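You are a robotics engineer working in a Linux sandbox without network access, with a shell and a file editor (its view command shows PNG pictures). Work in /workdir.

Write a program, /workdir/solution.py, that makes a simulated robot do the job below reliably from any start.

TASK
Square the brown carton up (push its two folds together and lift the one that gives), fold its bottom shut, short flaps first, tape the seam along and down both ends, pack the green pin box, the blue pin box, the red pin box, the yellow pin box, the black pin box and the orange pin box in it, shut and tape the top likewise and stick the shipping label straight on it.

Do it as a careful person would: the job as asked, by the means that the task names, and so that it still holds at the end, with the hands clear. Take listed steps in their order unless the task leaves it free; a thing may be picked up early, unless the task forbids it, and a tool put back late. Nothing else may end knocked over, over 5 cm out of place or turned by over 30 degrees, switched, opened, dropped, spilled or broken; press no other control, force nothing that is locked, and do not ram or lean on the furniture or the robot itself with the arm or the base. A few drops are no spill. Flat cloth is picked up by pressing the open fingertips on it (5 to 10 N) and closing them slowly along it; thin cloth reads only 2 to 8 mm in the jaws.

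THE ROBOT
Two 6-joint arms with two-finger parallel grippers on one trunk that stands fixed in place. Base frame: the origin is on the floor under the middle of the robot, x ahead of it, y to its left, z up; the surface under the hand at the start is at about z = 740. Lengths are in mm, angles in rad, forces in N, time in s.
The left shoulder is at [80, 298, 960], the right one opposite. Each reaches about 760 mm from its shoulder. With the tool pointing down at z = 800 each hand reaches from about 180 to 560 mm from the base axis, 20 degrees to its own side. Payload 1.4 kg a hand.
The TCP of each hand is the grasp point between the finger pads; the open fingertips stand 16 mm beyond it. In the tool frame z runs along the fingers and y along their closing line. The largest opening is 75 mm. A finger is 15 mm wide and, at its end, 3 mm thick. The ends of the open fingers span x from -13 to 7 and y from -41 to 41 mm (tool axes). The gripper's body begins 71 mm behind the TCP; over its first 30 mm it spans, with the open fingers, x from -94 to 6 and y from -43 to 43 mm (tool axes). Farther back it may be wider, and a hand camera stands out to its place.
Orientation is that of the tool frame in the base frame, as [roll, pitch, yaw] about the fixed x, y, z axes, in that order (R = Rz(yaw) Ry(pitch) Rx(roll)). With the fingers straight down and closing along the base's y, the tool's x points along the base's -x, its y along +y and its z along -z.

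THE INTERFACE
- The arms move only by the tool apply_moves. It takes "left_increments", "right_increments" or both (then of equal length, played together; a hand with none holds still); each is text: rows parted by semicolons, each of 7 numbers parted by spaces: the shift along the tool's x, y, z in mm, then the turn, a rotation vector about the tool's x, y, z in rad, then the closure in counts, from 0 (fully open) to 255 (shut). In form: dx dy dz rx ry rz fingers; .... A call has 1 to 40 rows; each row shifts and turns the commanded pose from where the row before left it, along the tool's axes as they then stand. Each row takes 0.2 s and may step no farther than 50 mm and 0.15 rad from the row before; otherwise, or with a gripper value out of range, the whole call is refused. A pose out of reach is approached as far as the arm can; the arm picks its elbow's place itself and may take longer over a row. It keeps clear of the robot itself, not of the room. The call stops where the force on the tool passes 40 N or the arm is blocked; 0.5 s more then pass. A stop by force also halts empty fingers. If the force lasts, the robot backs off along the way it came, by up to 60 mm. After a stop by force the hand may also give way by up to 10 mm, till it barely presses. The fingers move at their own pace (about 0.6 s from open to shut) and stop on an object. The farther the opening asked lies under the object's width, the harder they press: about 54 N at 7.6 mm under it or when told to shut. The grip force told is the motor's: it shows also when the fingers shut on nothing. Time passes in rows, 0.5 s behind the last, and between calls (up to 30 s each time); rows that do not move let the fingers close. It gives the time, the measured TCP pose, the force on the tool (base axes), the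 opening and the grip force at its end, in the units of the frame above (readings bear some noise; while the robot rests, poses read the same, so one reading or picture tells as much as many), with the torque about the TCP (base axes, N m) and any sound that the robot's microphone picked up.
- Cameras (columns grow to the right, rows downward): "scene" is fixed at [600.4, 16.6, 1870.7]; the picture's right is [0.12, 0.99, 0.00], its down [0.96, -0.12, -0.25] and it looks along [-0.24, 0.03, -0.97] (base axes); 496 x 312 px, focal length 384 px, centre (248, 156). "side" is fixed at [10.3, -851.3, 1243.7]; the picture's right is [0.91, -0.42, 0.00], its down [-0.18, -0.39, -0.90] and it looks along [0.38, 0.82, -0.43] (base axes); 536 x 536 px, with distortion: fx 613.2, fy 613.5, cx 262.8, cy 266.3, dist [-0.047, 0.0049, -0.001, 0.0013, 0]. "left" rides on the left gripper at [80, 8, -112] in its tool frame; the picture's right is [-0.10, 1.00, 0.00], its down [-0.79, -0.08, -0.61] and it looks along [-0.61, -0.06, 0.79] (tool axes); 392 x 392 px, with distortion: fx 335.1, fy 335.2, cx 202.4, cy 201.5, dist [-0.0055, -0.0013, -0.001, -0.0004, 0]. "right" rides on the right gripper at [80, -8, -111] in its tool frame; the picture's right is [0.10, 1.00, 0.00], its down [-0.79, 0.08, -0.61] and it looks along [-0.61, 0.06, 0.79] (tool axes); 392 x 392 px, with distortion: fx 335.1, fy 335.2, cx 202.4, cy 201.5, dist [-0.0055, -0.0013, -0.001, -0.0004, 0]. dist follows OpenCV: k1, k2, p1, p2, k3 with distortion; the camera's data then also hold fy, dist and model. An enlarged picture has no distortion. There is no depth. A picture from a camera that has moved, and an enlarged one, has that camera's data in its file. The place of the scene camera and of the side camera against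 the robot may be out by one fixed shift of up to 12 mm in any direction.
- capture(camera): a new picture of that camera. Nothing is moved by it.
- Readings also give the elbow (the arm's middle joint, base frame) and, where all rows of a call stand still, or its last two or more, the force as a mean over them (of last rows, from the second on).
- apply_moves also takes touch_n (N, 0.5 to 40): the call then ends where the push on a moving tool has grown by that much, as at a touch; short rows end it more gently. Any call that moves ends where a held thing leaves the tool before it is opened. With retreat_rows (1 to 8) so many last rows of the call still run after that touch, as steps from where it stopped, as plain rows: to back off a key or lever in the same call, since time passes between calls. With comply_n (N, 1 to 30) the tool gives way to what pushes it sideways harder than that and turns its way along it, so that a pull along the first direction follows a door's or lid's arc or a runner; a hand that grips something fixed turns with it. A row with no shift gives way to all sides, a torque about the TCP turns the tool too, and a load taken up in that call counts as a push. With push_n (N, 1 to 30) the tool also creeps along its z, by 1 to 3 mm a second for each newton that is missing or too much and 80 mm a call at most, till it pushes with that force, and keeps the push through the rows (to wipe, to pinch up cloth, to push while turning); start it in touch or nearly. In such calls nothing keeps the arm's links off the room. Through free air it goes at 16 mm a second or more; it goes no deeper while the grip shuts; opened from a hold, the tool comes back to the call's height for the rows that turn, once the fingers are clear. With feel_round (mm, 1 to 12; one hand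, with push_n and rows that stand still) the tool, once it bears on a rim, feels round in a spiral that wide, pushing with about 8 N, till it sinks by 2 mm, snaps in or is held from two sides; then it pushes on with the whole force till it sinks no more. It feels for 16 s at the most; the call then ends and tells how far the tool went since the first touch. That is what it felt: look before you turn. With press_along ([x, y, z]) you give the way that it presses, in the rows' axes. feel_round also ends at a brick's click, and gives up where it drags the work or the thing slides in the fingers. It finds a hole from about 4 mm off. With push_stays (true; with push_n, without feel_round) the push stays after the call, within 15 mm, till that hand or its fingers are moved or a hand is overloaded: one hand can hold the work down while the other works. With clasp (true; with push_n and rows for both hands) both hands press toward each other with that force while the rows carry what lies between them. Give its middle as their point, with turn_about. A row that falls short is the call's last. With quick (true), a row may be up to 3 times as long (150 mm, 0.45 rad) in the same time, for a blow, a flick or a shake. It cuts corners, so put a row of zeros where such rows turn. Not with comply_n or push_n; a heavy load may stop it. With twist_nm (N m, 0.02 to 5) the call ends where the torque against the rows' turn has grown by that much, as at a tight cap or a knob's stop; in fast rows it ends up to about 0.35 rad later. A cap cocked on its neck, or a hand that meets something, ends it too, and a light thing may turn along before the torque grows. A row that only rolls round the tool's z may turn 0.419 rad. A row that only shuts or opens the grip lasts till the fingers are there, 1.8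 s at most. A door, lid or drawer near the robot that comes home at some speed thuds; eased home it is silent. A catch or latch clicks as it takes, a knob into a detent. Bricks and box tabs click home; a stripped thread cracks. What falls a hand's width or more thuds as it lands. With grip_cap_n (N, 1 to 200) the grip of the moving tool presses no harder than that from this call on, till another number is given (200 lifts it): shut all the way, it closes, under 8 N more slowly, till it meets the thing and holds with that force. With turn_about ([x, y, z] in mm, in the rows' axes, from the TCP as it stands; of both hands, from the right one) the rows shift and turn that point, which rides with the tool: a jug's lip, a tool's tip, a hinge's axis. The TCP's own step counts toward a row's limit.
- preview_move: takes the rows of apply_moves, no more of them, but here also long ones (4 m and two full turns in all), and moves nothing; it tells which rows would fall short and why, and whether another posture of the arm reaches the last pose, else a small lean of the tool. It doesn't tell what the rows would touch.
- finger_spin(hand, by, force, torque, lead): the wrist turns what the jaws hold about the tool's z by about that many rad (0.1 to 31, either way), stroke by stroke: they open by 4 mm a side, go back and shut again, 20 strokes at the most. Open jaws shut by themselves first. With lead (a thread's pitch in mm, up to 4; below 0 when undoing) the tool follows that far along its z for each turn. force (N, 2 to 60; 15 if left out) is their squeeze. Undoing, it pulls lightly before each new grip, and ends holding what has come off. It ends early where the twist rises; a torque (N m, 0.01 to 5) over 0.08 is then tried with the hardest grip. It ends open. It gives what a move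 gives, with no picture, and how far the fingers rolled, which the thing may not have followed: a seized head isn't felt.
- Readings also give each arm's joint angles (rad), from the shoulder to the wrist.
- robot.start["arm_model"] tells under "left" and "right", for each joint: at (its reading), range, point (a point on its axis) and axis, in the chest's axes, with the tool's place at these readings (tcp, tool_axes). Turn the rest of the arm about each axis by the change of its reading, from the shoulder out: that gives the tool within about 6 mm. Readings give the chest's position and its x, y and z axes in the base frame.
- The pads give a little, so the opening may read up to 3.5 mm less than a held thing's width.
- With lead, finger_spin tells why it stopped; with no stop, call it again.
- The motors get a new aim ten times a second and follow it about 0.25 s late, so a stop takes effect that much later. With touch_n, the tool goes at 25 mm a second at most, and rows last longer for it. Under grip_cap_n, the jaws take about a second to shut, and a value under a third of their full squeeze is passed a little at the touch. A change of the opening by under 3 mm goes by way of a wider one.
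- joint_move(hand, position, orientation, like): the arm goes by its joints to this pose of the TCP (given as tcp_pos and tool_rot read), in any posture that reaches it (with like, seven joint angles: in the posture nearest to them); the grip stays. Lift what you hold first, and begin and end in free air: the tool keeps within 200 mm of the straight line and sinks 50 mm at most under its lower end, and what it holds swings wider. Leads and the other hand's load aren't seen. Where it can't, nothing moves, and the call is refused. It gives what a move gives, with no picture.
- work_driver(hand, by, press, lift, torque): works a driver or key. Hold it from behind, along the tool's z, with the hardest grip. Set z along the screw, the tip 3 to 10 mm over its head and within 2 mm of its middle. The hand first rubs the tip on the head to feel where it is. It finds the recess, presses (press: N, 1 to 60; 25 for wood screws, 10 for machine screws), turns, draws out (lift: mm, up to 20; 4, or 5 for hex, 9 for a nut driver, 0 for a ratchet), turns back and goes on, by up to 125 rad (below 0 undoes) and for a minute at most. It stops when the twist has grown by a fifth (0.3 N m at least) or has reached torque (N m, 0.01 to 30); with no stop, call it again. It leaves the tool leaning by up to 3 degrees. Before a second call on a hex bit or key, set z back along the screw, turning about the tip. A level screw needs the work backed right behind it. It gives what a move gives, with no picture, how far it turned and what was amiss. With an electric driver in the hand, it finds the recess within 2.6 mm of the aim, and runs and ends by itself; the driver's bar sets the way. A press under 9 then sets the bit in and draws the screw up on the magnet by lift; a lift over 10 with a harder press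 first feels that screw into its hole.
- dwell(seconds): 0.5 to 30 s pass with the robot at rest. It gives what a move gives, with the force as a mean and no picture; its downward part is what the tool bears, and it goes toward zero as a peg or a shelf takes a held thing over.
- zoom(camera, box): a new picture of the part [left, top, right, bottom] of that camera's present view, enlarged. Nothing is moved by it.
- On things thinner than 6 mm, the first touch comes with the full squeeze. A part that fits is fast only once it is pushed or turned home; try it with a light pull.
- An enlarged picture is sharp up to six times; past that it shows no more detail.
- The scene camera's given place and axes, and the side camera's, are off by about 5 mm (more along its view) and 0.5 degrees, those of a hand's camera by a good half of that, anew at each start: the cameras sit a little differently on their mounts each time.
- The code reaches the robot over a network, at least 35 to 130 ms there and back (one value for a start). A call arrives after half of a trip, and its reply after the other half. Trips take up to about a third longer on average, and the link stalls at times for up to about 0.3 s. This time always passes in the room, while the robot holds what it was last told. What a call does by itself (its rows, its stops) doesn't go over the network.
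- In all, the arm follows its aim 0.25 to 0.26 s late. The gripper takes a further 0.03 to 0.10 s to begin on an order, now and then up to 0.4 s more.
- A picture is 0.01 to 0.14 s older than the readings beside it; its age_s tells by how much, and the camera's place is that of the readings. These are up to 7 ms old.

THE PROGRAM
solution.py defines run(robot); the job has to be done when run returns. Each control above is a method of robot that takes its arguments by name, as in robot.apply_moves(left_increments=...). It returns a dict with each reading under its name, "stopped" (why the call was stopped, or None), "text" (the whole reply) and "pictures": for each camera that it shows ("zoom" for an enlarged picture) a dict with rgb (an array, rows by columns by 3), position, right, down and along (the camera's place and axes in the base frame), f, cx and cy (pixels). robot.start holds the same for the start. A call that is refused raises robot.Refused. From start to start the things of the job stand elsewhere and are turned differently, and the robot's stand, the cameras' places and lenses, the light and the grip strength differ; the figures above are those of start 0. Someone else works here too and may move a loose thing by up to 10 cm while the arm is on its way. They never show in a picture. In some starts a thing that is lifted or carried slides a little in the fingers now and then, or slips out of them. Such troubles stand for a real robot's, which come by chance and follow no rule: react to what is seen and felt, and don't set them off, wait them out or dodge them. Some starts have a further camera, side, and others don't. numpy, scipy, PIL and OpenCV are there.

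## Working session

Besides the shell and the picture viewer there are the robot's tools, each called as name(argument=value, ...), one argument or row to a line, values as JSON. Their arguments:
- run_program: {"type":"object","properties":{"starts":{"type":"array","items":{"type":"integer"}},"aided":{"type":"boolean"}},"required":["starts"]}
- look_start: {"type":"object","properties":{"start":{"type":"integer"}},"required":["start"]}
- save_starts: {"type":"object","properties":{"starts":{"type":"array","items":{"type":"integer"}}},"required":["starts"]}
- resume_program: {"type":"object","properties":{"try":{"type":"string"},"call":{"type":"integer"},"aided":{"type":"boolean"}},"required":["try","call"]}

Start 0 reads:
t: 0.0
left_tcp_pos: [282.9, 274.3, 1013.9]
left_tool_rot: [-3.137, 0.0, -3.14]
left_force: [-0.3, -0.4, 0.2]
left_moment: [0.0, 0.01, -0.01]
left_finger_gap: 75.2
left_gripper_force: 0.1
left_joint angles: [0.093, -0.009, 0.0, 1.698, 1.45, 1.566, 0.094]
left_elbow: [75.9, 294.8, 1224.8]
right_tcp_pos: [272.7, 12.0, 957.0]
right_tool_rot: [3.14, 0.007, -3.138]
right_force: [0.4, -0.2, 0.2]
right_moment: [0.01, 0.02, 0.01]
right_finger_gap: 75.0
right_gripper_force: 0.1
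right_joint angles: [0.883, 0.518, 0.0, 1.26, 1.358, 1.574, 0.881]
right_elbow: [157.0, -180.4, 1190.2]
chest position: [0.2, -0.0, 960.0]
chest axes: [[1.0, 0.0, 0.0], [0.0, 1.0, 0.0], [0.0, 0.0, 1.0]]
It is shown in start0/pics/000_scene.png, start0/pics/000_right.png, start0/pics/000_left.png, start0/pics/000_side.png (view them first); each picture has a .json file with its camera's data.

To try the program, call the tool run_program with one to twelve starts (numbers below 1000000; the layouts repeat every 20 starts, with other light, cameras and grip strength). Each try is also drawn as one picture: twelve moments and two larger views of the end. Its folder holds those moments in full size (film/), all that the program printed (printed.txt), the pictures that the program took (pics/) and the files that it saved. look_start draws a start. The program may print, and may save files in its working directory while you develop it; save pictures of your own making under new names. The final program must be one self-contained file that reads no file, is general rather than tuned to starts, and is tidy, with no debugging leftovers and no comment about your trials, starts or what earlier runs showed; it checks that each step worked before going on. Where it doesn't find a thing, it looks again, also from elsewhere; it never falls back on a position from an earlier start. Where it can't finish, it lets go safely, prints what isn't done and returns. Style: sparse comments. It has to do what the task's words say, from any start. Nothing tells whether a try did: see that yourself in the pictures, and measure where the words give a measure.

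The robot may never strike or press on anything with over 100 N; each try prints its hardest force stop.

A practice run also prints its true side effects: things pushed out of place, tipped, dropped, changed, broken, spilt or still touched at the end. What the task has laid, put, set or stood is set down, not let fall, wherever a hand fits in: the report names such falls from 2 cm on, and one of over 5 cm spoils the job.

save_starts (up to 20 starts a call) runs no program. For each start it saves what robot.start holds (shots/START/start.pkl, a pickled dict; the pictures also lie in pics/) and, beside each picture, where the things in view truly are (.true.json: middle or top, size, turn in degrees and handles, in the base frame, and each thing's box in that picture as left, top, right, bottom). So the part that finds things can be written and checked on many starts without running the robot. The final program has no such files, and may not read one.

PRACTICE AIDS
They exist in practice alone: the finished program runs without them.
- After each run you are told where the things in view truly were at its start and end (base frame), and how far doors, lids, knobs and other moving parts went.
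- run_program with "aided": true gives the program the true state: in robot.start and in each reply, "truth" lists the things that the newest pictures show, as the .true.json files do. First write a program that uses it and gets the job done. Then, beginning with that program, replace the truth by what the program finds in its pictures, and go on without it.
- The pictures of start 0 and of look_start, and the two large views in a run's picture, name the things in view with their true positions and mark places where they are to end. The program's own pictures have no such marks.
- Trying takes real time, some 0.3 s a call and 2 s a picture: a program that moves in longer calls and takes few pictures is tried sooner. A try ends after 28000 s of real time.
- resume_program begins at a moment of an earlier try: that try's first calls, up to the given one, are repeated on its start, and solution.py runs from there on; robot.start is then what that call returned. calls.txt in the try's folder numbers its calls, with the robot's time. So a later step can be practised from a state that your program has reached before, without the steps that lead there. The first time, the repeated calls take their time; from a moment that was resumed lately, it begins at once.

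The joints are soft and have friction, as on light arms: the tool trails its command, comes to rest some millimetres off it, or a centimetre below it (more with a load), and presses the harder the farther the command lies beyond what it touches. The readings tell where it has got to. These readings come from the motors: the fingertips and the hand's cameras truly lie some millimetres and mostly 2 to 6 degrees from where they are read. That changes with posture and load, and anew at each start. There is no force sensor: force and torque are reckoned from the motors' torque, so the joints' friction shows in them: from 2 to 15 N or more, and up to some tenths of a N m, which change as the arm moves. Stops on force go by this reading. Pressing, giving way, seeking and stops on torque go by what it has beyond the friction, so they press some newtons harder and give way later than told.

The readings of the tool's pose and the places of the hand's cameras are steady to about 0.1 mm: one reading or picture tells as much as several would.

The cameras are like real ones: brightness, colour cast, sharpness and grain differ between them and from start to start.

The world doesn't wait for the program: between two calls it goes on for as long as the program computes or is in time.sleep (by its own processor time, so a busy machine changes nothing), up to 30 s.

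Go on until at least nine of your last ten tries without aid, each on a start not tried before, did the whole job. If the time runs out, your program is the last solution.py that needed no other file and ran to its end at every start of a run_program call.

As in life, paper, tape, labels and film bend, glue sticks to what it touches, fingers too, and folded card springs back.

```bash
cd /workdir; ls -laR . | head -100; nproc; free -g; python3 -c "import numpy, scipy, cv2, PIL; print(numpy.__version__, scipy.__version__, cv2.__version__, PIL.__version__)"; python3 --version
```

```text
.:
total 16
drwxr-xr-x  4 agent agent 4096 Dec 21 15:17 .
drwxr-xr-x 22 root  root  4096 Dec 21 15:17 ..
drwxr-xr-x  2 agent agent 4096 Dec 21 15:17 pics
drwxr-xr-x  3 agent agent 4096 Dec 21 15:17 start0

./pics:
total 8
drwxr-xr-x 2 agent agent 4096 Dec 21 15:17 .
drwxr-xr-x 4 agent agent 4096 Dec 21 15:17 ..

./start0:
total 12
drwxr-xr-x 3 agent agent 4096 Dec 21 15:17 .
drwxr-xr-x 4 agent agent 4096 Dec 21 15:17 ..
drwxr-xr-x 2 agent agent 4096 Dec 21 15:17 pics

./start0/pics:
total 1048
drwxr-xr-x 2 agent agent   4096 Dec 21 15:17 .
drwxr-xr-x 3 agent agent   4096 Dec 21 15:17 ..
-rw-r--r-- 1 agent agent    276 Jan  1  1970 000_left.json
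-rw-r--r-- 1 agent agent 210077 Jan  1  1970 000_left.png
-rw-r--r-- 1 agent agent    272 Jan  1  1970 000_right.json
-rw-r--r-- 1 agent agent 181605 Jan  1  1970 000_right.png
-rw-r--r-- 1 agent agent    194 Jan  1  1970 000_scene.json
-rw-r--r-- 1 agent agent 247675 Jan  1  1970 000_scene.png
-rw-r--r-- 1 agent agent    273 Jan  1  1970 000_side.json
-rw-r--r-- 1 agent agent 400305 Jan  1  1970 000_side.png
2
               total        used        free      shared  buff/cache   available
Mem:               3           0           3           0           0           3
Swap:              0           0           0
2.3.5 1.16.1 4.12.0 12.3.0
Python 3.13.15
```

View /workdir/start0/pics/000_scene.png

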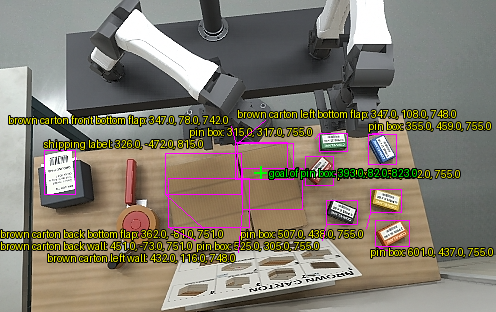

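View /workdir/start0/pics/000_side.png

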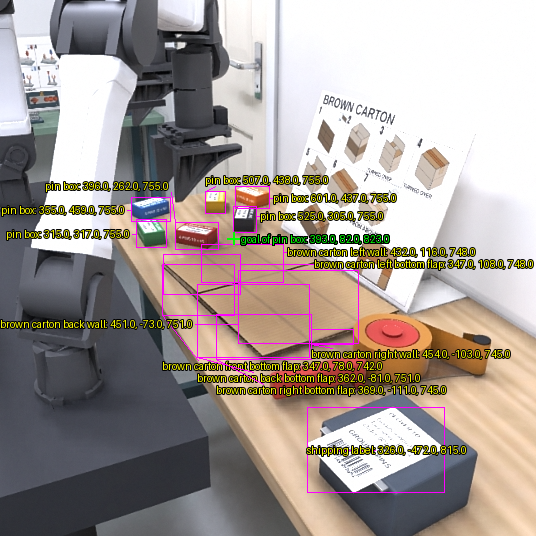

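View /workdir/start0/pics/000_left.png

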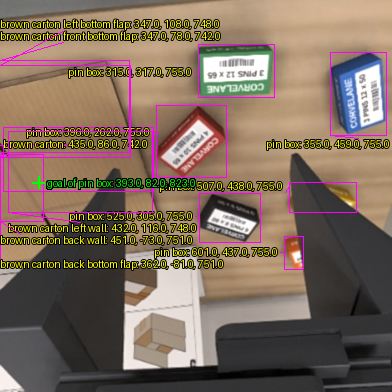

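View /workdir/start0/pics/000_right.png

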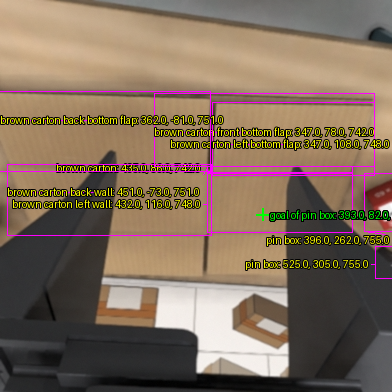

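save_starts(
  starts=[0,1,2,3,4,5,6,7,8,9,10,11,12,13,14,15,16,17,18,19],
)

```text
shots/0: start.pkl, pics/000_scene.true.json, pics/000_right.true.json, pics/000_left.true.json, pics/000_side.true.json
shots/1: start.pkl, pics/000_scene.true.json, pics/000_right.true.json, pics/000_left.true.json, pics/000_side.true.json
shots/2: start.pkl, pics/000_scene.true.json, pics/000_right.true.json, pics/000_left.true.json, pics/000_side.true.json
shots/3: start.pkl, pics/000_scene.true.json, pics/000_right.true.json, pics/000_left.true.json, pics/000_side.true.json
shots/4: start.pkl, pics/000_scene.true.json, pics/000_right.true.json, pics/000_left.true.json, pics/000_side.true.json
shots/5: start.pkl, pics/000_scene.true.json, pics/000_right.true.json, pics/000_left.true.json, pics/000_side.true.json
shots/6: start.pkl, pics/000_scene.true.json, pics/000_right.true.json, pics/000_left.true.json, pics/000_side.true.json
shots/7: start.pkl, pics/000_scene.true.json, pics/000_right.true.json, pics/000_left.true.json, pics/000_side.true.json
shots/8: start.pkl, pics/000_scene.true.json, pics/000_right.true.json, pics/000_left.true.json, pics/000_side.true.json
shots/9: start.pkl, pics/000_scene.true.json, pics/000_right.true.json, pics/000_left.true.json, pics/000_side.true.json
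shots/10: start.pkl, pics/000_scene.true.json, pics/000_right.true.json, pics/000_left.true.json, pics/000_side.true.json
shots/11: start.pkl, pics/000_scene.true.json, pics/000_right.true.json, pics/000_left.true.json, pics/000_side.true.json
shots/12: start.pkl, pics/000_scene.true.json, pics/000_right.true.json, pics/000_left.true.json, pics/000_side.true.json
shots/13: start.pkl, pics/000_scene.true.json, pics/000_right.true.json, pics/000_left.true.json, pics/000_side.true.json
shots/14: start.pkl, pics/000_scene.true.json, pics/000_right.true.json, pics/000_left.true.json, pics/000_side.true.json
shots/15: start.pkl, pics/000_scene.true.json, pics/000_right.true.json, pics/000_left.true.json, pics/000_side.true.json
shots/16: start.pkl, pics/000_scene.true.json, pics/000_right.true.json, pics/000_left.true.json, pics/000_side.true.json
shots/17: start.pkl, pics/000_scene.true.json, pics/000_right.true.json, pics/000_left.true.json, pics/000_side.true.json
shots/18: start.pkl, pics/000_scene.true.json, pics/000_right.true.json, pics/000_left.true.json, pics/000_side.true.json
shots/19: start.pkl, pics/000_scene.true.json, pics/000_right.true.json, pics/000_left.true.json, pics/000_side.true.json
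```

```bash
cd /workdir; cat start0/pics/*.json; ls -R shots | head -50
```

```text
{"position": [202.6, 282.6, 1125.1], "right": [0.0974, 0.9953, -0.005], "down": [0.7883, -0.074, 0.6109], "along": [0.6077, -0.0634, -0.7917], "f": 335.1, "cx": 202.4, "cy": 201.5, "fy": 335.2, "dist": [-0.0055, -0.0013, -0.001, -0.0004, 0], "model": "radial", "age_s": 0.089}{"position": [191.0, 4.2, 1067.8], "right": [-0.0991, 0.995, 0.002], "down": [0.7838, 0.0769, 0.6161], "along": [0.6129, 0.0626, -0.7877], "f": 335.1, "cx": 202.4, "cy": 201.5, "fy": 335.2, "dist": [-0.0055, -0.0013, -0.001, -0.0004, 0], "model": "radial", "age_s": 0.099}{"position": [600.4, 16.6, 1870.7], "right": [0.1187, 0.9929, 0.0], "down": [0.9623, -0.1151, -0.2464], "along": [-0.2446, 0.0292, -0.9692], "f": 383.7, "cx": 248.0, "cy": 156.0, "age_s": 0.081}{"position": [10.3, -851.3, 1243.7], "right": [0.9062, -0.4229, 0.0], "down": [-0.1811, -0.3881, -0.9036], "along": [0.3822, 0.8188, -0.4283], "f": 613.2, "cx": 262.8, "cy": 266.3, "fy": 613.5, "dist": [-0.047, 0.0049, -0.001, 0.0013, 0], "model": "radial", "age_s": 0.104}shots:
0
1
10
11
12
13
14
15
16
17
18
19
2
3
4
5
6
7
8
9

shots/0:
pics
start.pkl

shots/0/pics:
000_left.json
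000_left.png
000_left.true.json
000_right.json
000_right.png
000_right.true.json
000_scene.json
000_scene.png
000_scene.true.json
000_side.json
000_side.png
000_side.true.json

shots/1:
pics
start.pkl

shots/1/pics:
000_left.json
000_left.png
000_left.true.json
000_right.json
000_right.png
```

```bash
cd /workdir; cat shots/0/pics/000_scene.true.json; echo; python3 -c "
import pickle
d=pickle.load(open('shots/0/start.pkl','rb'))
for k,v in d.items():
    if k=='pictures':
        for c,p in v.items(): print(c,{a:(b if a!='rgb' else b.shape) for a,b in p.items()})
    else: print(k,':',v)
"
```

```text
{"time_s": 0.0, "things": [{"name": "brown carton", "centre": [435.0, 86.0, 742.0], "size": [220.0, 96.0, 4.0], "yaw": -84.0, "tilt": 0, "foot_top_z": [740.0, 743.0]}, {"name": "pin box", "centre": [315.0, 317.0, 755.0], "size": [75.0, 44.0, 30.0], "yaw": -93.0, "tilt": 0, "foot_top_z": [740.0, 770.0], "box": [319, 133, 347, 151]}, {"name": "brown carton inside", "top": [393.0, 82.0, 823.0], "size": [208.0, 148.0], "yaw": -84.0}, {"name": "pin box", "centre": [355.0, 459.0, 755.0], "size": [75.0, 44.0, 30.0], "yaw": -163.0, "tilt": 0, "foot_top_z": [740.0, 770.0], "box": [368, 134, 396, 164]}, {"name": "pin box", "centre": [396.0, 262.0, 755.0], "size": [75.0, 44.0, 30.0], "yaw": -49.0, "tilt": 0, "foot_top_z": [740.0, 770.0], "box": [305, 156, 333, 185]}, {"name": "pin box", "centre": [507.0, 438.0, 755.0], "size": [75.0, 44.0, 30.0], "yaw": -114.0, "tilt": 0, "foot_top_z": [740.0, 770.0], "box": [370, 189, 401, 212]}, {"name": "pin box", "centre": [525.0, 305.0, 755.0], "size": [75.0, 44.0, 30.0], "yaw": -119.0, "tilt": 0, "foot_top_z": [740.0, 770.0], "box": [326, 200, 357, 224]}, {"name": "pin box", "centre": [601.0, 437.0, 755.0], "size": [75.0, 44.0, 30.0], "yaw": -71.0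, "tilt": 0, "foot_top_z": [740.0, 770.0], "box": [375, 220, 409, 246]}, {"name": "shipping label", "centre": [326.0, -472.0, 815.0], "size": [76.0, 114.0, 0.0], "yaw": -85.0, "tilt": 0, "foot_top_z": [814.0, 816.0], "box": [44, 150, 75, 194]}, {"name": "brown carton front bottom flap", "centre": [347.0, 78.0, 742.0], "handles": [[311.0, 110.0, 742.0]], "moves": "turns", "axis": [-0.1, 1.0, 0.0], "pivot": [387.0, 82.0, 742.0], "now": 0.0, "shut_open": [90.0, 0.0], "box": [235, 142, 287, 179]}, {"name": "brown carton left bottom flap", "centre": [347.0, 108.0, 748.0], "handles": [[318.0, 79.0, 749.0]], "moves": "turns", "axis": [0.1, -0.99, 0.03], "pivot": [388.0, 112.0, 748.0], "now": 0.0, "shut_open": [90.0, 0.0], "box": [237, 143, 293, 179]}, {"name": "brown carton back bottom flap", "centre": [362.0, -81.0, 751.0], "handles": [[334.0, -120.0, 751.0]], "moves": "turns", "axis": [0.1, -1.0, 0.0], "pivot": [403.0, -77.0, 751.0], "now": 0.0, "shut_open": [90.0, 0.0], "box": [165, 153, 241, 194]}, {"name": "brown carton right bottom flap", "centre": [369.0, -111.0, 745.0], "handles": [[335.0, -89.0, 744.0]], "moves": "turns", "axis": [-0.1, 0.99, -0.03], "pivot": [410.0, -107.0, 745.0], "now": -0.0, "shut_open": [90.0, 0.0]}, {"name": "brown carton left wall", "centre": [432.0, 116.0, 748.0], "moves": "turns", "axis": [-1.0, -0.1, 0.0], "pivot": [440.0, 37.0, 749.0], "now": 2.0, "shut_open": [90.0, 0.0], "box": [242, 168, 302, 209]}, {"name": "brown carton back wall", "centre": [451.0, -73.0, 751.0], "moves": "turns", "axis": [-1.0, -0.1, 0.0], "pivot": [462.0, -182.0, 749.0], "now": 178.0, "shut_open": [90.0, 0.0], "box": [168, 178, 249, 227]}, {"name": "brown carton right wall", "centre": [454.0, -103.0, 745.0], "moves": "turns", "axis": [-1.0, -0.1, 0.0], "pivot": [446.0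, -23.0, 743.0], "now": 2.0, "shut_open": [90.0, 0.0]}]}
stopped : None
text : t: 0.0
left_tcp_pos: [282.9, 274.3, 1013.9]
left_tool_rot: [-3.137, 0.0, -3.14]
left_force: [-0.3, -0.4, 0.2]
left_moment: [0.0, 0.01, -0.01]
left_finger_gap: 75.2
left_gripper_force: 0.1
left_joint angles: [0.093, -0.009, 0.0, 1.698, 1.45, 1.566, 0.094]
left_elbow: [75.9, 294.8, 1224.8]
right_tcp_pos: [272.7, 12.0, 957.0]
right_tool_rot: [3.14, 0.007, -3.138]
right_force: [0.4, -0.2, 0.2]
right_moment: [0.01, 0.02, 0.01]
right_finger_gap: 75.0
right_gripper_force: 0.1
right_joint angles: [0.883, 0.518, 0.0, 1.26, 1.358, 1.574, 0.881]
right_elbow: [157.0, -180.4, 1190.2]
chest position: [0.2, -0.0, 960.0]
chest axes: [[1.0, 0.0, 0.0], [0.0, 1.0, 0.0], [0.0, 0.0, 1.0]]
t : 0.0
left_tcp_pos : [282.9, 274.3, 1013.9]
left_tool_rot : [-3.137, 0.0, -3.14]
left_force : [-0.3, -0.4, 0.2]
left_moment : [0.0, 0.01, -0.01]
left_finger_gap : 75.2
left_gripper_force : 0.1
left_joint angles : [0.093, -0.009, 0.0, 1.698, 1.45, 1.566, 0.094]
left_elbow : [75.9, 294.8, 1224.8]
right_tcp_pos : [272.7, 12.0, 957.0]
right_tool_rot : [3.14, 0.007, -3.138]
right_force : [0.4, -0.2, 0.2]
right_moment : [0.01, 0.02, 0.01]
right_finger_gap : 75.0
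right_gripper_force : 0.1
right_joint angles : [0.883, 0.518, 0.0, 1.26, 1.358, 1.574, 0.881]
right_elbow : [157.0, -180.4, 1190.2]
chest position : [0.2, -0.0, 960.0]
chest axes : [[1.0, 0.0, 0.0], [0.0, 1.0, 0.0], [0.0, 0.0, 1.0]]
scene {'position': array([ 600.4,   16.6, 1870.7]), 'right': array([0.1187, 0.9929, 0.    ]), 'down': array([ 0.9623, -0.1151, -0.2464]), 'along': array([-0.2446,  0.0292, -0.9692]), 'f': 383.7, 'cx': 248.0, 'cy': 156.0, 'age_s': 0.081, 'rgb': (312, 496, 3)}
right {'position': array([ 191. ,    4.2, 1067.8]), 'right': array([-0.0991,  0.995 ,  0.002 ]), 'down': array([0.7838, 0.0769, 0.6161]), 'along': array([ 0.6129,  0.0626, -0.7877]), 'f': 335.1, 'cx': 202.4, 'cy': 201.5, 'fy': 335.2, 'dist': array([-0.0055, -0.0013, -0.001 , -0.0004,  0.    ]), 'model': 'radial', 'age_s': 0.099, 'rgb': (392, 392, 3)}
left {'position': array([ 202.6,  282.6, 1125.1]), 'right': array([ 0.0974,  0.9953, -0.005 ]), 'down': array([ 0.7883, -0.074 ,  0.6109]), 'along': array([ 0.6077, -0.0634, -0.7917]), 'f': 335.1, 'cx': 202.4, 'cy': 201.5, 'fy': 335.2, 'dist': array([-0.0055, -0.0013, -0.001 , -0.0004,  0.    ]), 'model': 'radial', 'age_s': 0.089, 'rgb': (392, 392, 3)}
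side {'position': array([  10.3, -851.3, 1243.7]), 'right': array([ 0.9062, -0.4229,  0.    ]), 'down': array([-0.1811, -0.3881, -0.9036]), 'along': array([ 0.3822,  0.8188, -0.4283]), 'f': 613.2, 'cx': 262.8, 'cy': 266.3, 'fy': 613.5, 'dist': array([-0.047 ,  0.0049, -0.001 ,  0.0013,  0.    ]), 'model': 'radial', 'age_s': 0.104, 'rgb': (536, 536, 3)}
arm_model : {'left': {'at': [0.0925, -0.00873, 0.0, 1.6989, 1.45072, 1.56539, 0.09407], 'range': [[-2.58309, 3.01942], [-1.53589, 2.05949], [0.0, 0.0], [0.03491, 3.05433], [-1.53589, 1.53589], [0.03491, 3.10669], [-2.05949, 2.05949]], 'point': [[60.0, 300.0, -40.9], [79.9, 298.1, 0.0], [79.9, 298.1, 0.0], [77.6, 298.3, 264.0], [326.9, 275.2, 294.4], [366.3, 271.6, 220.4], [327.0, 275.1, 185.1]], 'axis': [[0.0, 0.0, -1.0], [0.0923, 0.9957, 0.0], [0.0, 0.0, 0.0], [0.0923, 0.9957, 0.0], [0.0923, 0.9957, 0.0], [0.9957, -0.0923, 0.0006], [-0.0001, 0.0054, 1.0]], 'slides': [False, False, False, False, False, False, False], 'tcp': [283.0, 274.3, 54.1], 'tool_axes': [[-1.0, -0.0017, -0.0001], [-0.0017, 1.0, -0.0054], [0.0001, -0.0054, -1.0]]}, 'right': {'at': [0.88401, 0.51801, 0.0, 1.26083, 1.35699, 1.57499, 0.88087], 'range': [[-2.58309, 3.01942], [-1.53589, 2.05949], [0.0, 0.0], [0.03491, 3.05433], [-1.53589, 1.53589], [0.03491, 3.10669], [-2.05949, 2.05949]], 'point': [[60.0, -300.0, -40.9], [72.7, -284.5, 0.0], [72.7, -284.5, 0.0], [155.6, -183.4, 229.4], [315.4, 11.5, 237.5], [340.7, 42.4, 163.7], [315.9, 11.9, 128.2]], 'axis': [[0.0, 0.0, 1.0], [-0.7733, 0.6341, 0.0], [0.0, 0.0, 0.0], [-0.7733, 0.6341, 0.0], [-0.7733, 0.6341, 0.0], [-0.6341, -0.7733, -0.0057], [0.0069, 0.0017, -1.0]], 'slides': [False, False, False, False, False, False, False], 'tcp': [272.8, 12.0, -3.1], 'tool_axes': [[-1.0, -0.0031, -0.0069], [-0.0031, 1.0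, 0.0017], [0.0069, 0.0017, -1.0]]}}
```

```bash
cd /workdir; mkdir -p tmp; python3 -c "
from PIL import Image
W=Image.new('RGB',(496*4,312*5))
for i in range(20):
    W.paste(Image.open(f'shots/{i}/pics/000_scene.png'),(496*(i%4),312*(i//4)))
W.save('tmp/all_scene.png')
Image.open('shots/0/pics/000_side.png').resize((1608,1608),Image.LANCZOS).save('tmp/a.png')
"
```

```text
(no output)
```

View /workdir/tmp/all_scene.png

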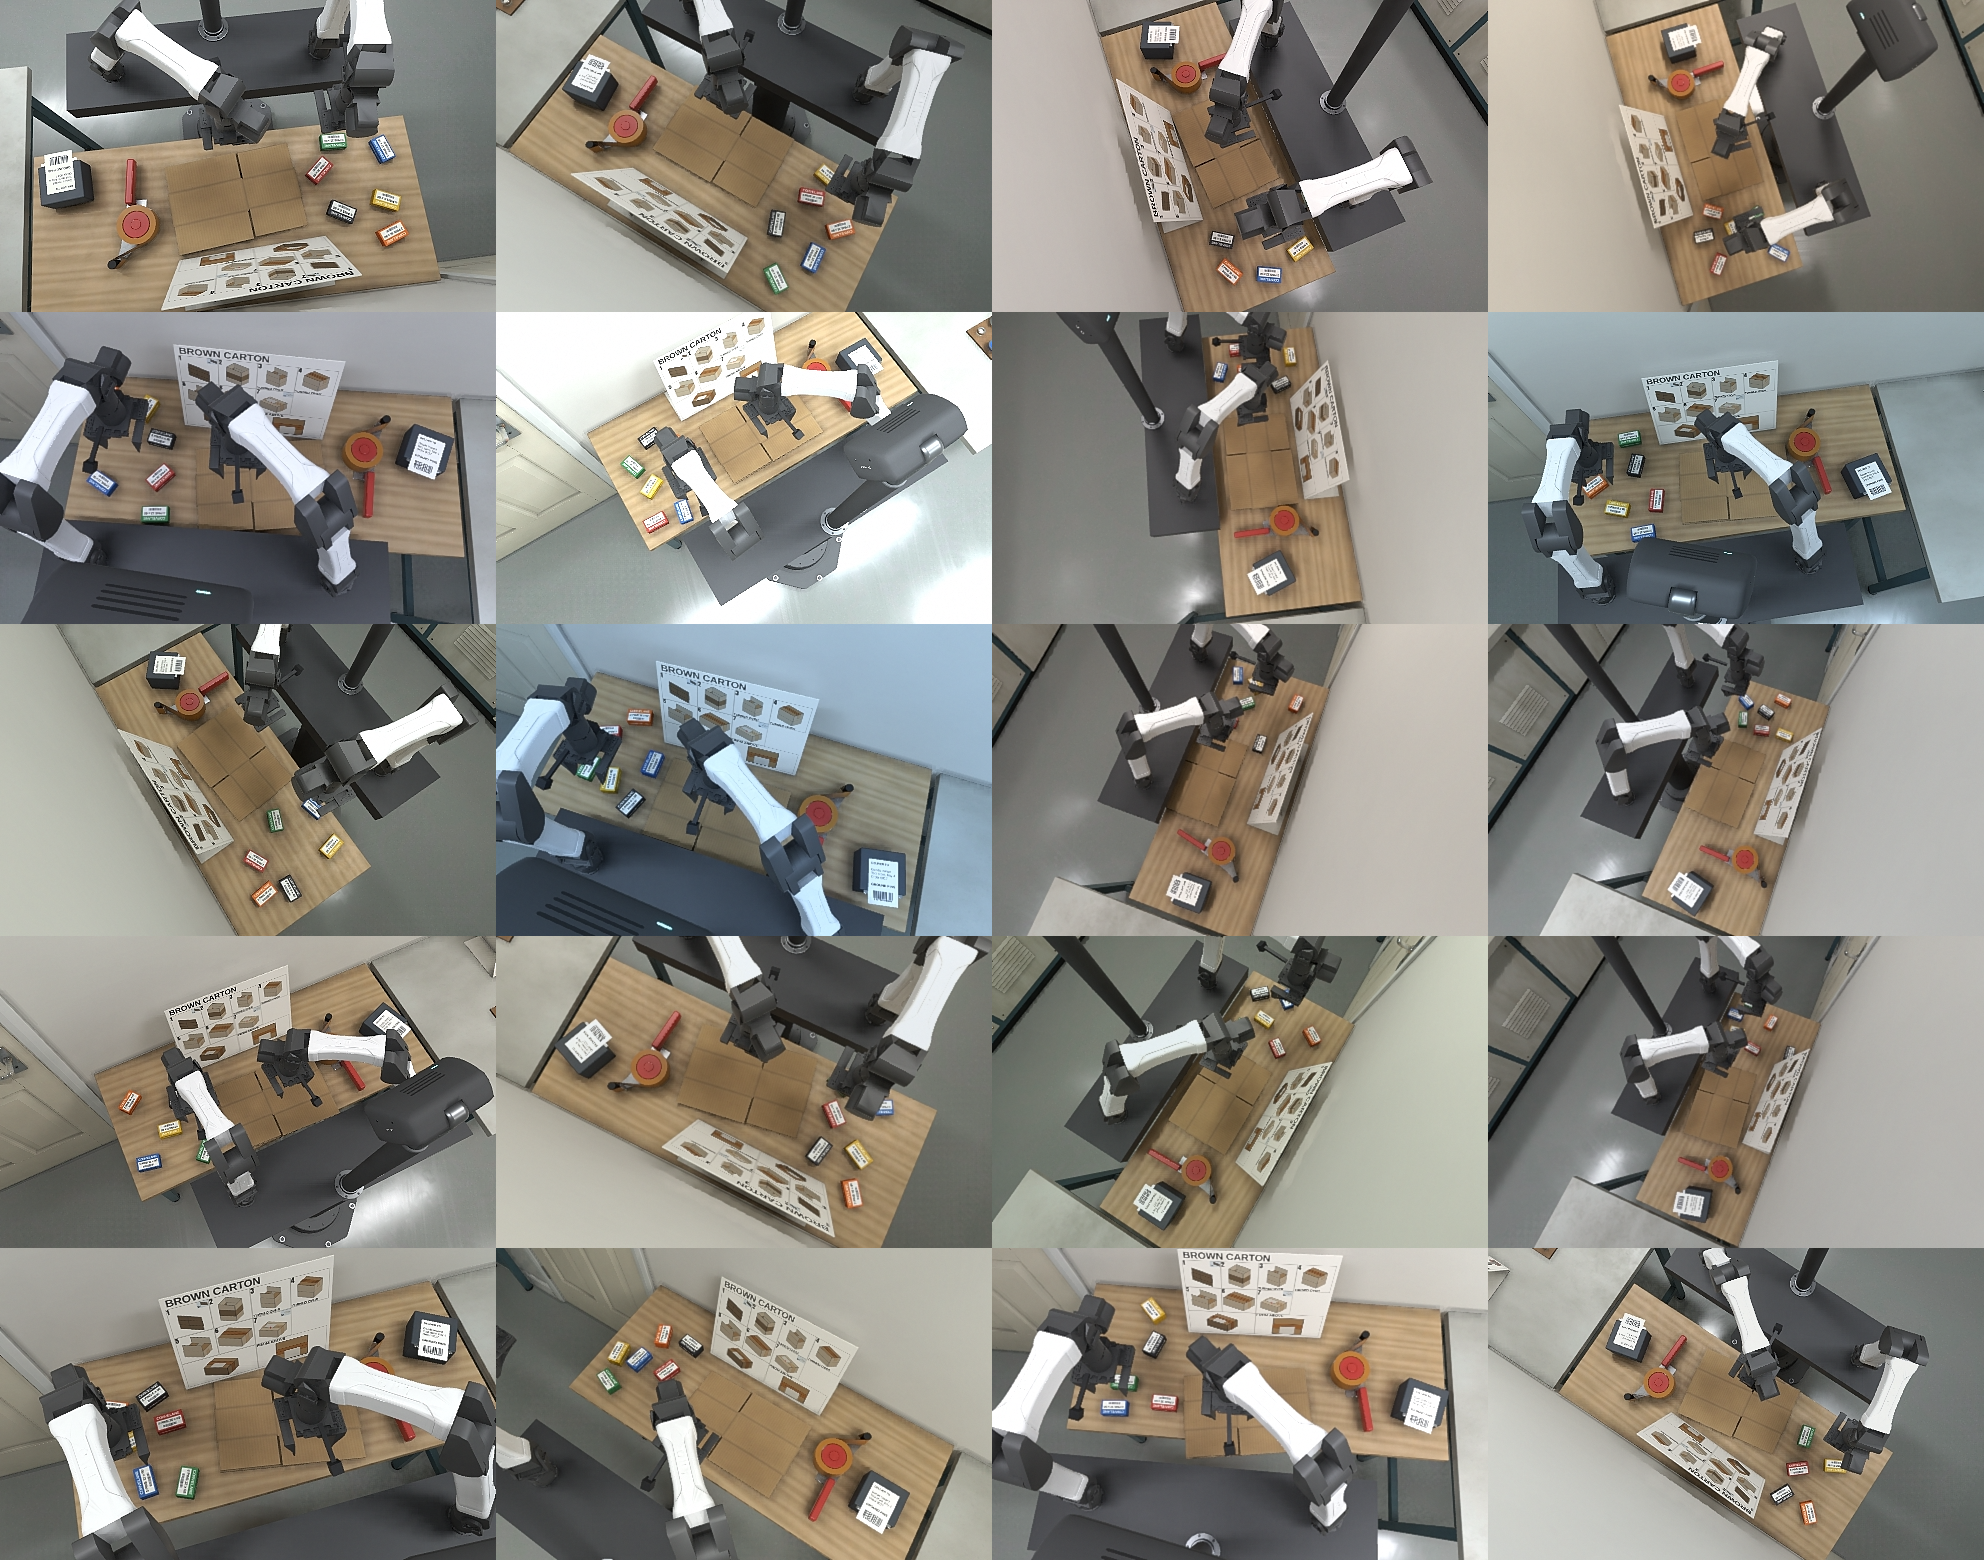

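View /workdir/tmp/a.png

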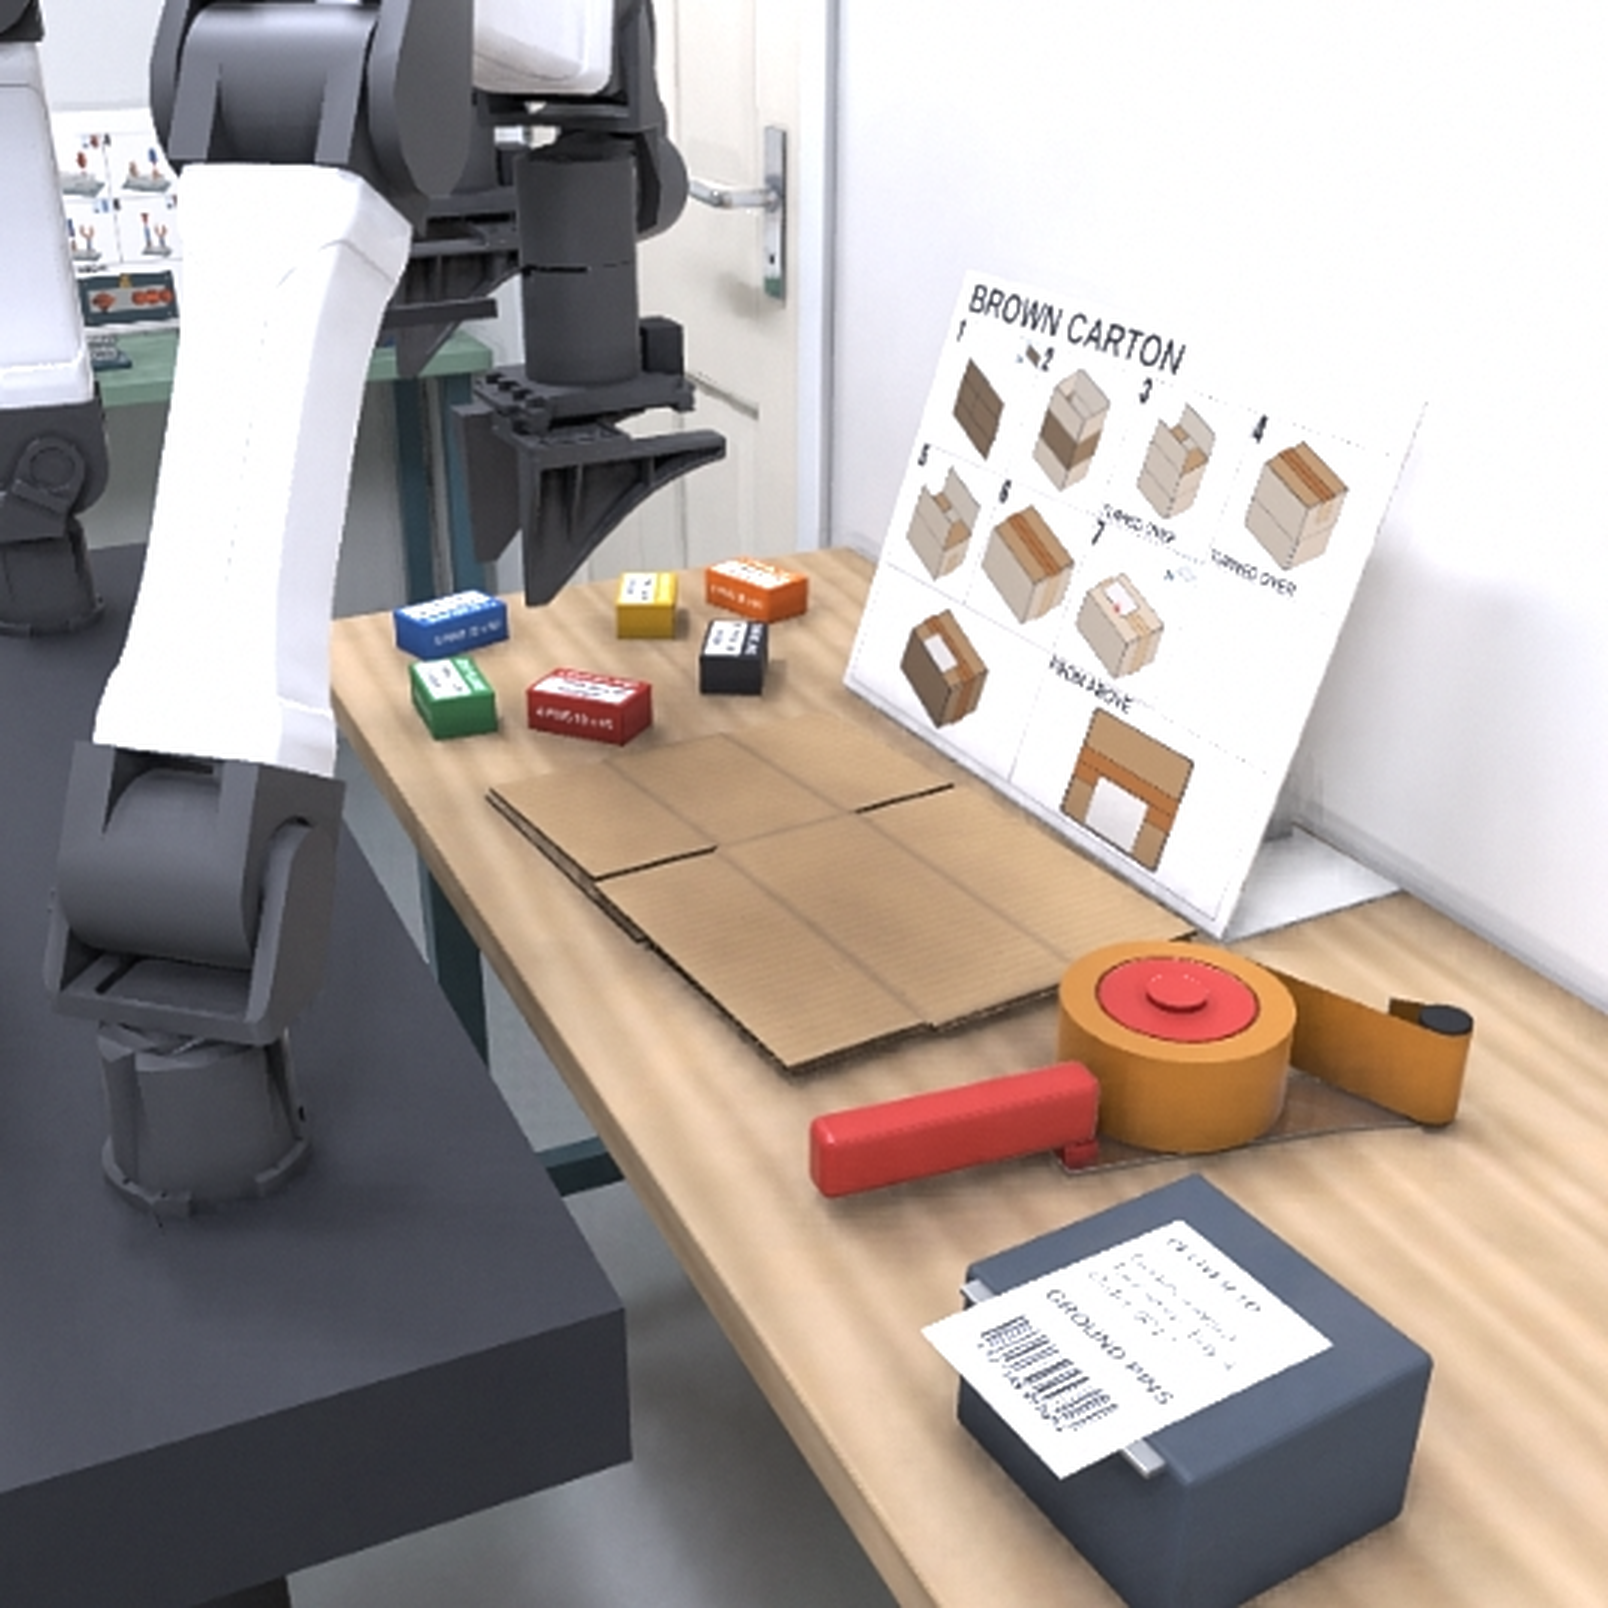

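```bash
cd /workdir; python3 -c "
import json,pickle,numpy as np
for i in range(20):
    d=pickle.load(open(f'shots/{i}/start.pkl','rb'))
    T={}
    pins=set()
    for c in ['scene','side','left','right']:
        for t in json.load(open(f'shots/{i}/pics/000_{c}.true.json'))['things']:
            if t['name']=='pin box': pins.add((tuple(t['centre']),t['yaw'],tuple(t['size'])))
            else: T[t['name']]=t
    c=T.get('brown carton');l=T.get('shipping label')
    print(i,'carton',c and (c['centre'],c['size'],c['yaw']),'label',l and (l['centre'],l['size'],l['yaw']),'chest',d['chest position'], [k for k in T if not k.startswith('brown') and k!='shipping label'])
    print('   ',sorted([(p[0][0],p[0][1],p[1]) for p in pins]), set(p[2] for p in pins), set(p[0][2] for p in pins))
    s=d['pictures']['scene'];print('    scene',s['position'],s['f'],s['rgb'].shape,'side',d['pictures']['side']['position'],d['pictures']['side']['f'], 'L',d['left_tcp_pos'],'R',d['right_tcp_pos'])
"
```

```text
0 carton ([435.0, 86.0, 742.0], [220.0, 96.0, 4.0], -84.0) label ([326.0, -472.0, 815.0], [76.0, 114.0, 0.0], -85.0) chest [0.2, -0.0, 960.0] []
    [(315.0, 317.0, -93.0), (355.0, 459.0, -163.0), (396.0, 262.0, -49.0), (507.0, 438.0, -114.0), (525.0, 305.0, -119.0), (601.0, 437.0, -71.0)] {(75.0, 44.0, 30.0)} {755.0}
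    scene [ 600.4   16.6 1870.7] 383.7 (312, 496, 3) side [  10.3 -851.3 1243.7] 613.2 L [282.9, 274.3, 1013.9] R [272.7, 12.0, 957.0]
1 carton ([378.0, 80.0, 742.0], [220.0, 96.0, 4.0], -90.0) label ([405.0, -471.0, 815.0], [76.0, 114.0, 0.0], -82.0) chest [0.0, 0.1, 960.1] []
    [(310.0, 333.0, -103.0), (390.0, 318.0, 109.0), (433.0, 435.0, -45.0), (513.0, 264.0, -161.0), (545.0, 404.0, 3.0), (650.0, 338.0, -124.0)] {(75.0, 44.0, 30.0)} {755.0}
    scene [ 626.2  216.3 1808.6] 346.3 (312, 496, 3) side [ -52.9 -804.9 1228.4] 470.3 L [323.4, 380.1, 955.9] R [272.1, -10.5, 956.5]
2 carton ([334.0, 56.0, 742.0], [220.0, 96.0, 4.0], -86.0) label ([402.0, -497.0, 815.0], [76.0, 114.0, 0.0], -111.0) chest [-0.0, 0.0, 959.9] []
    [(234.0, 397.0, 14.0), (253.0, 223.0, -28.0), (356.0, 272.0, 175.0), (357.0, 432.0, -26.0), (459.0, 279.0, -33.0), (470.0, 378.0, 120.0)] {(75.0, 44.0, 30.0)} {755.0}
    scene [ 422.2  319.9 1826.5] 315.2 (312, 496, 3) side [ -77.9 -942.1 1131.5] 484.2 L [270.1, 288.1, 998.8] R [271.6, 10.5, 956.7]
3 carton ([375.0, 85.0, 742.0], [220.0, 96.0, 4.0], -90.0) label ([375.0, -445.0, 815.0], [76.0, 114.0, 0.0], -90.0) chest [0.1, -0.1, 960.1] []
    [(276.0, 470.0, 135.0), (326.0, 305.0, 16.0), (420.0, 339.0, -84.0), (473.0, 244.0, 148.0), (512.0, 443.0, -129.0), (534.0, 323.0, 176.0)] {(75.0, 44.0, 30.0)} {755.0}
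    scene [ 378.3  224.1 2210.6] 364.2 (312, 496, 3) side [ -47.9  820.  1284.7] 499.1 L [304.5, 333.5, 955.4] R [270.9, 19.6, 956.7]
4 carton ([304.0, -27.0, 742.0], [220.0, 96.0, 4.0], -82.0) label ([413.0, -562.0, 815.0], [76.0, 114.0, 0.0], -109.0) chest [0.0, -0.0, 959.8] []
    [(208.0, 188.0, 95.0), (288.0, 354.0, 60.0), (316.0, 188.0, 138.0), (435.0, 200.0, -101.0), (529.0, 258.0, -24.0), (562.0, 366.0, -151.0)] {(75.0, 44.0, 30.0)} {755.0}
    scene [  33.5  -87.6 1883. ] 398.0 (312, 496, 3) side [  435.9 -1017.5  1322.6] 541.8 L [323.2, 228.6, 999.5] R [271.7, -35.0, 990.1]
5 carton ([375.0, 85.0, 742.0], [220.0, 96.0, 4.0], -90.0) label ([375.0, -445.0, 815.0], [76.0, 114.0, 0.0], -90.0) chest [-0.1, 0.1, 960.0] []
    [(252.0, 391.0, -11.0), (270.0, 489.0, 87.0), (386.0, 443.0, 118.0), (466.0, 275.0, -149.0), (485.0, 466.0, 18.0), (549.0, 364.0, -82.0)] {(75.0, 44.0, 30.0)} {755.0}
    scene [ -70.4  347.9 2159.8] 418.0 (312, 496, 3) side [  48.9  960.9 1092.2] 516.7 L [229.9, 318.9, 981.6] R [272.0, 27.9, 977.9]
6 carton ([339.0, -93.0, 742.0], [220.0, 96.0, 4.0], -90.0) label ([307.0, -613.0, 815.0], [76.0, 114.0, 0.0], -69.0) chest [-0.1, -0.1, 960.0] []
    [(225.0, 219.0, -111.0), (309.0, 316.0, -179.0), (318.0, 136.0, 20.0), (334.0, 217.0, 4.0), (466.0, 135.0, -159.0), (521.0, 259.0, 89.0)] {(75.0, 44.0, 30.0)} {755.0}
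    scene [ 222.7 -571.5 2183.2] 379.7 (312, 496, 3) side [  -55.8 -1024.8  1235.8] 562.4 L [303.0, 137.5, 956.2] R [266.1, -55.0, 956.9]
7 carton ([379.0, -47.0, 742.0], [220.0, 96.0, 4.0], -93.0) label ([295.0, -572.0, 815.0], [76.0, 114.0, 0.0], -77.0) chest [-0.1, 0.1, 959.8] []
    [(243.0, 195.0, 92.0), (337.0, 275.0, -108.0), (347.0, 143.0, -10.0), (426.0, 346.0, 122.0), (484.0, 204.0, -18.0), (588.0, 220.0, 94.0)] {(75.0, 44.0, 30.0)} {755.0}
    scene [-102.2  -59.8 2147.3] 428.6 (312, 496, 3) side [ 169.8  789.6 1188.7] 616.0 L [362.1, 279.3, 956.0] R [316.9, -101.6, 956.3]
8 carton ([432.0, 64.0, 742.0], [220.0, 96.0, 4.0], -84.0) label ([448.0, -455.0, 815.0], [76.0, 114.0, 0.0], -126.0) chest [-0.1, -0.2, 959.9] []
    [(300.0, 286.0, 104.0), (329.0, 424.0, 13.0), (439.0, 248.0, -112.0), (523.0, 459.0, 85.0), (569.0, 325.0, -63.0), (602.0, 427.0, -174.0)] {(75.0, 44.0, 30.0)} {755.0}
    scene [ 592.9  319.1 1812. ] 304.3 (312, 496, 3) side [ 152.7  920.6 1081. ] 502.5 L [291.0, 267.5, 1026.9] R [273.3, -24.6, 956.1]
9 carton ([302.0, 130.0, 742.0], [220.0, 96.0, 4.0], -90.0) label ([246.0, -429.0, 815.0], [76.0, 114.0, 0.0], -80.0) chest [0.1, 0.2, 960.0] []
    [(250.0, 300.0, -20.0), (298.0, 385.0, 14.0), (315.0, 465.0, -4.0), (385.0, 287.0, 0.0), (436.0, 457.0, 110.0), (521.0, 387.0, -75.0)] {(75.0, 44.0, 30.0)} {755.0}
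    scene [  40.3  -96.4 1838.1] 381.1 (312, 496, 3) side [-130.5 1183.2 1328.5] 685.1 L [244.4, 362.7, 950.9] R [267.8, 45.0, 956.1]
10 carton None label ([354.0, -628.0, 815.0], [76.0, 114.0, 0.0], -90.0) chest [0.2, -0.1, 959.9] []
    [(227.0, 318.0, -71.0), (266.0, 92.0, 180.0), (309.0, 196.0, -140.0), (320.0, 297.0, -46.0), (427.0, 37.0, 91.0), (519.0, 273.0, 84.0)] {(75.0, 44.0, 30.0)} {755.0}
    scene [ 527.5 -505.5 2170.5] 343.7 (312, 496, 3) side [   -4.9 -1041.4  1239.9] 500.2 L [340.8, 200.1, 955.9] R [257.5, -85.6, 1000.6]
11 carton ([397.0, 26.0, 742.0], [220.0, 96.0, 4.0], -92.0) label ([418.0, -536.0, 815.0], [76.0, 114.0, 0.0], -102.0) chest [-0.1, 0.2, 959.9] []
    [(338.0, 364.0, 147.0), (357.0, 262.0, 107.0), (450.0, 342.0, 161.0), (463.0, 238.0, -167.0), (510.0, 435.0, 169.0), (574.0, 253.0, -2.0)] {(75.0, 44.0, 30.0)} {755.0}
    scene [ 554.6 -353.4 1841.6] 245.0 (312, 496, 3) side [  142.3 -1001.9  1132.7] 613.7 L [282.0, 277.0, 955.3] R [269.5, -37.9, 956.1]
12 carton ([329.0, 134.0, 742.0], [220.0, 96.0, 4.0], -94.0) label ([376.0, -434.0, 815.0], [76.0, 114.0, 0.0], -70.0) chest [0.1, 0.2, 960.1] []
    [(259.0, 349.0, -42.0), (303.0, 535.0, -102.0), (368.0, 302.0, -172.0), (379.0, 430.0, 80.0), (482.0, 370.0, -17.0), (530.0, 520.0, -52.0)] {(75.0, 44.0, 30.0)} {755.0}
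    scene [ -89.9  359.2 2174.8] 428.6 (312, 496, 3) side [ 130.7  992.8 1201.6] 553.7 L [309.2, 325.4, 976.5] R [271.6, 29.3, 955.4]
13 carton ([358.0, 127.0, 742.0], [220.0, 96.0, 4.0], -81.0) label ([481.0, -416.0, 815.0], [76.0, 114.0, 0.0], -112.0) chest [-0.1, 0.1, 959.9] []
    [(258.0, 306.0, -110.0), (275.0, 438.0, -63.0), (352.0, 324.0, -133.0), (429.0, 436.0, 61.0), (471.0, 329.0, -12.0), (538.0, 463.0, -144.0)] {(75.0, 44.0, 30.0)} {755.0}
    scene [ 555.1  127.1 1863.3] 368.8 (312, 496, 3) side [  46.6  913.1 1196.8] 546.2 L [266.1, 293.6, 1003.0] R [270.7, 25.3, 956.1]
14 carton ([325.0, 35.0, 742.0], [220.0, 96.0, 4.0], -90.0) label ([325.0, -495.0, 815.0], [76.0, 114.0, 0.0], -90.0) chest [-0.2, 0.1, 959.8] []
    [(234.0, 413.0, -136.0), (240.0, 235.0, -87.0), (308.0, 320.0, 174.0), (342.0, 446.0, -37.0), (415.0, 240.0, 143.0), (512.0, 358.0, 147.0)] {(75.0, 44.0, 30.0)} {755.0}
    scene [ 477.6 -170.2 1852.6] 281.7 (312, 496, 3) side [ -76.6 1183.  1285.6] 685.1 L [329.1, 342.7, 998.8] R [269.3, 24.3, 976.7]
15 carton ([321.0, -110.0, 742.0], [220.0, 96.0, 4.0], -84.0) label ([383.0, -643.0, 815.0], [76.0, 114.0, 0.0], -77.0) chest [0.0, -0.0, 960.1] []
    [(215.0, 266.0, 0.0), (257.0, 178.0, -174.0), (270.0, 356.0, -1.0), (366.0, 126.0, -8.0), (399.0, 295.0, 83.0), (545.0, 169.0, 96.0)] {(75.0, 44.0, 30.0)} {755.0}
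    scene [ 462.5 -363.5 1880.3] 238.6 (312, 496, 3) side [   29.9 -1052.8  1266.7] 517.8 L [279.2, 184.3, 1002.8] R [260.6, -83.3, 991.4]
16 carton ([439.0, 57.0, 742.0], [220.0, 96.0, 4.0], -100.0) label ([511.0, -459.0, 815.0], [76.0, 114.0, 0.0], -119.0) chest [-0.3, -0.2, 960.0] []
    [(323.0, 270.0, 157.0), (353.0, 371.0, 4.0), (464.0, 395.0, -75.0), (494.0, 281.0, -87.0), (566.0, 419.0, 67.0), (580.0, 313.0, -66.0)] {(75.0, 44.0, 30.0)} {755.0}
    scene [  57.6  174.5 1812.3] 428.6 (312, 496, 3) side [-159.1  736.1 1183. ] 532.0 L [323.8, 362.1, 996.0] R [273.6, -3.8, 956.2]
17 carton None label ([475.0, -495.0, 815.0], [76.0, 114.0, 0.0], -90.0) chest [-0.0, 0.1, 960.1] []
    [(384.0, 397.0, -110.0), (482.0, 434.0, -168.0), (500.0, 363.0, 173.0), (514.0, 260.0, -16.0), (616.0, 351.0, 25.0), (636.0, 250.0, 83.0)] {(75.0, 44.0, 30.0)} {755.0}
    scene [ 172.6 -255.1 1875.8] 378.7 (312, 496, 3) side [  29.9 -926.1 1109.7] 568.0 L [200.7, 519.3, 1023.2] R [273.5, -5.6, 955.7]
18 carton ([333.0, -2.0, 742.0], [220.0, 96.0, 4.0], -82.0) label ([375.0, -577.0, 815.0], [76.0, 114.0, 0.0], -106.0) chest [-0.1, 0.0, 960.0] []
    [(320.0, 313.0, 94.0), (349.0, 167.0, 89.0), (403.0, 298.0, 89.0), (504.0, 388.0, 53.0), (534.0, 225.0, 160.0), (649.0, 244.0, -137.0)] {(75.0, 44.0, 30.0)} {755.0}
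    scene [  62.9  -80.2 1862.5] 380.6 (312, 496, 3) side [-129.3 -916.7 1186.4] 454.6 L [306.6, 248.7, 994.8] R [269.7, -44.9, 983.6]
19 carton ([390.0, 115.0, 742.0], [220.0, 96.0, 4.0], -81.0) label ([415.0, -419.0, 815.0], [76.0, 114.0, 0.0], -77.0) chest [-0.1, -0.2, 960.2] []
    [(315.0, 480.0, -110.0), (376.0, 307.0, 15.0), (407.0, 449.0, -60.0), (489.0, 344.0, 131.0), (596.0, 347.0, -26.0), (598.0, 459.0, -134.0)] {(75.0, 44.0, 30.0)} {755.0}
    scene [ 509.4   97.2 2222.8] 404.9 (312, 496, 3) side [  32.9 -798.8 1287.6] 522.3 L [283.4, 380.7, 955.7] R [271.6, 37.5, 956.6]
```

```bash
cd /workdir; cat > solution.py <<'E'
from PIL import Image
import time
def run(robot):
    print([a for a in dir(robot)])
    for name,cam,box in [('card','side',[275,80,485,320]),('card1','side',[290,90,400,200]),('card2','side',[370,110,480,220]),('card3','side',[280,190,420,320]),('gun','side',[260,290,500,420]),('gun2','side',[400,300,500,400]),('lab','side',[300,380,490,536]),('gunS','scene',[90,150,190,280]),('gunS2','scene',[95,225,155,285]),('carton','side',[150,230,410,370])]:
        r=robot.zoom(camera=cam,box=box)
        p=r['pictures']['zoom']
        print(name,p['rgb'].shape,{k:v for k,v in p.items() if k!='rgb'}, r['text'][:300])
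        Image.fromarray(p['rgb']).save(name+'.png')
E
```

```text
(no output)
```

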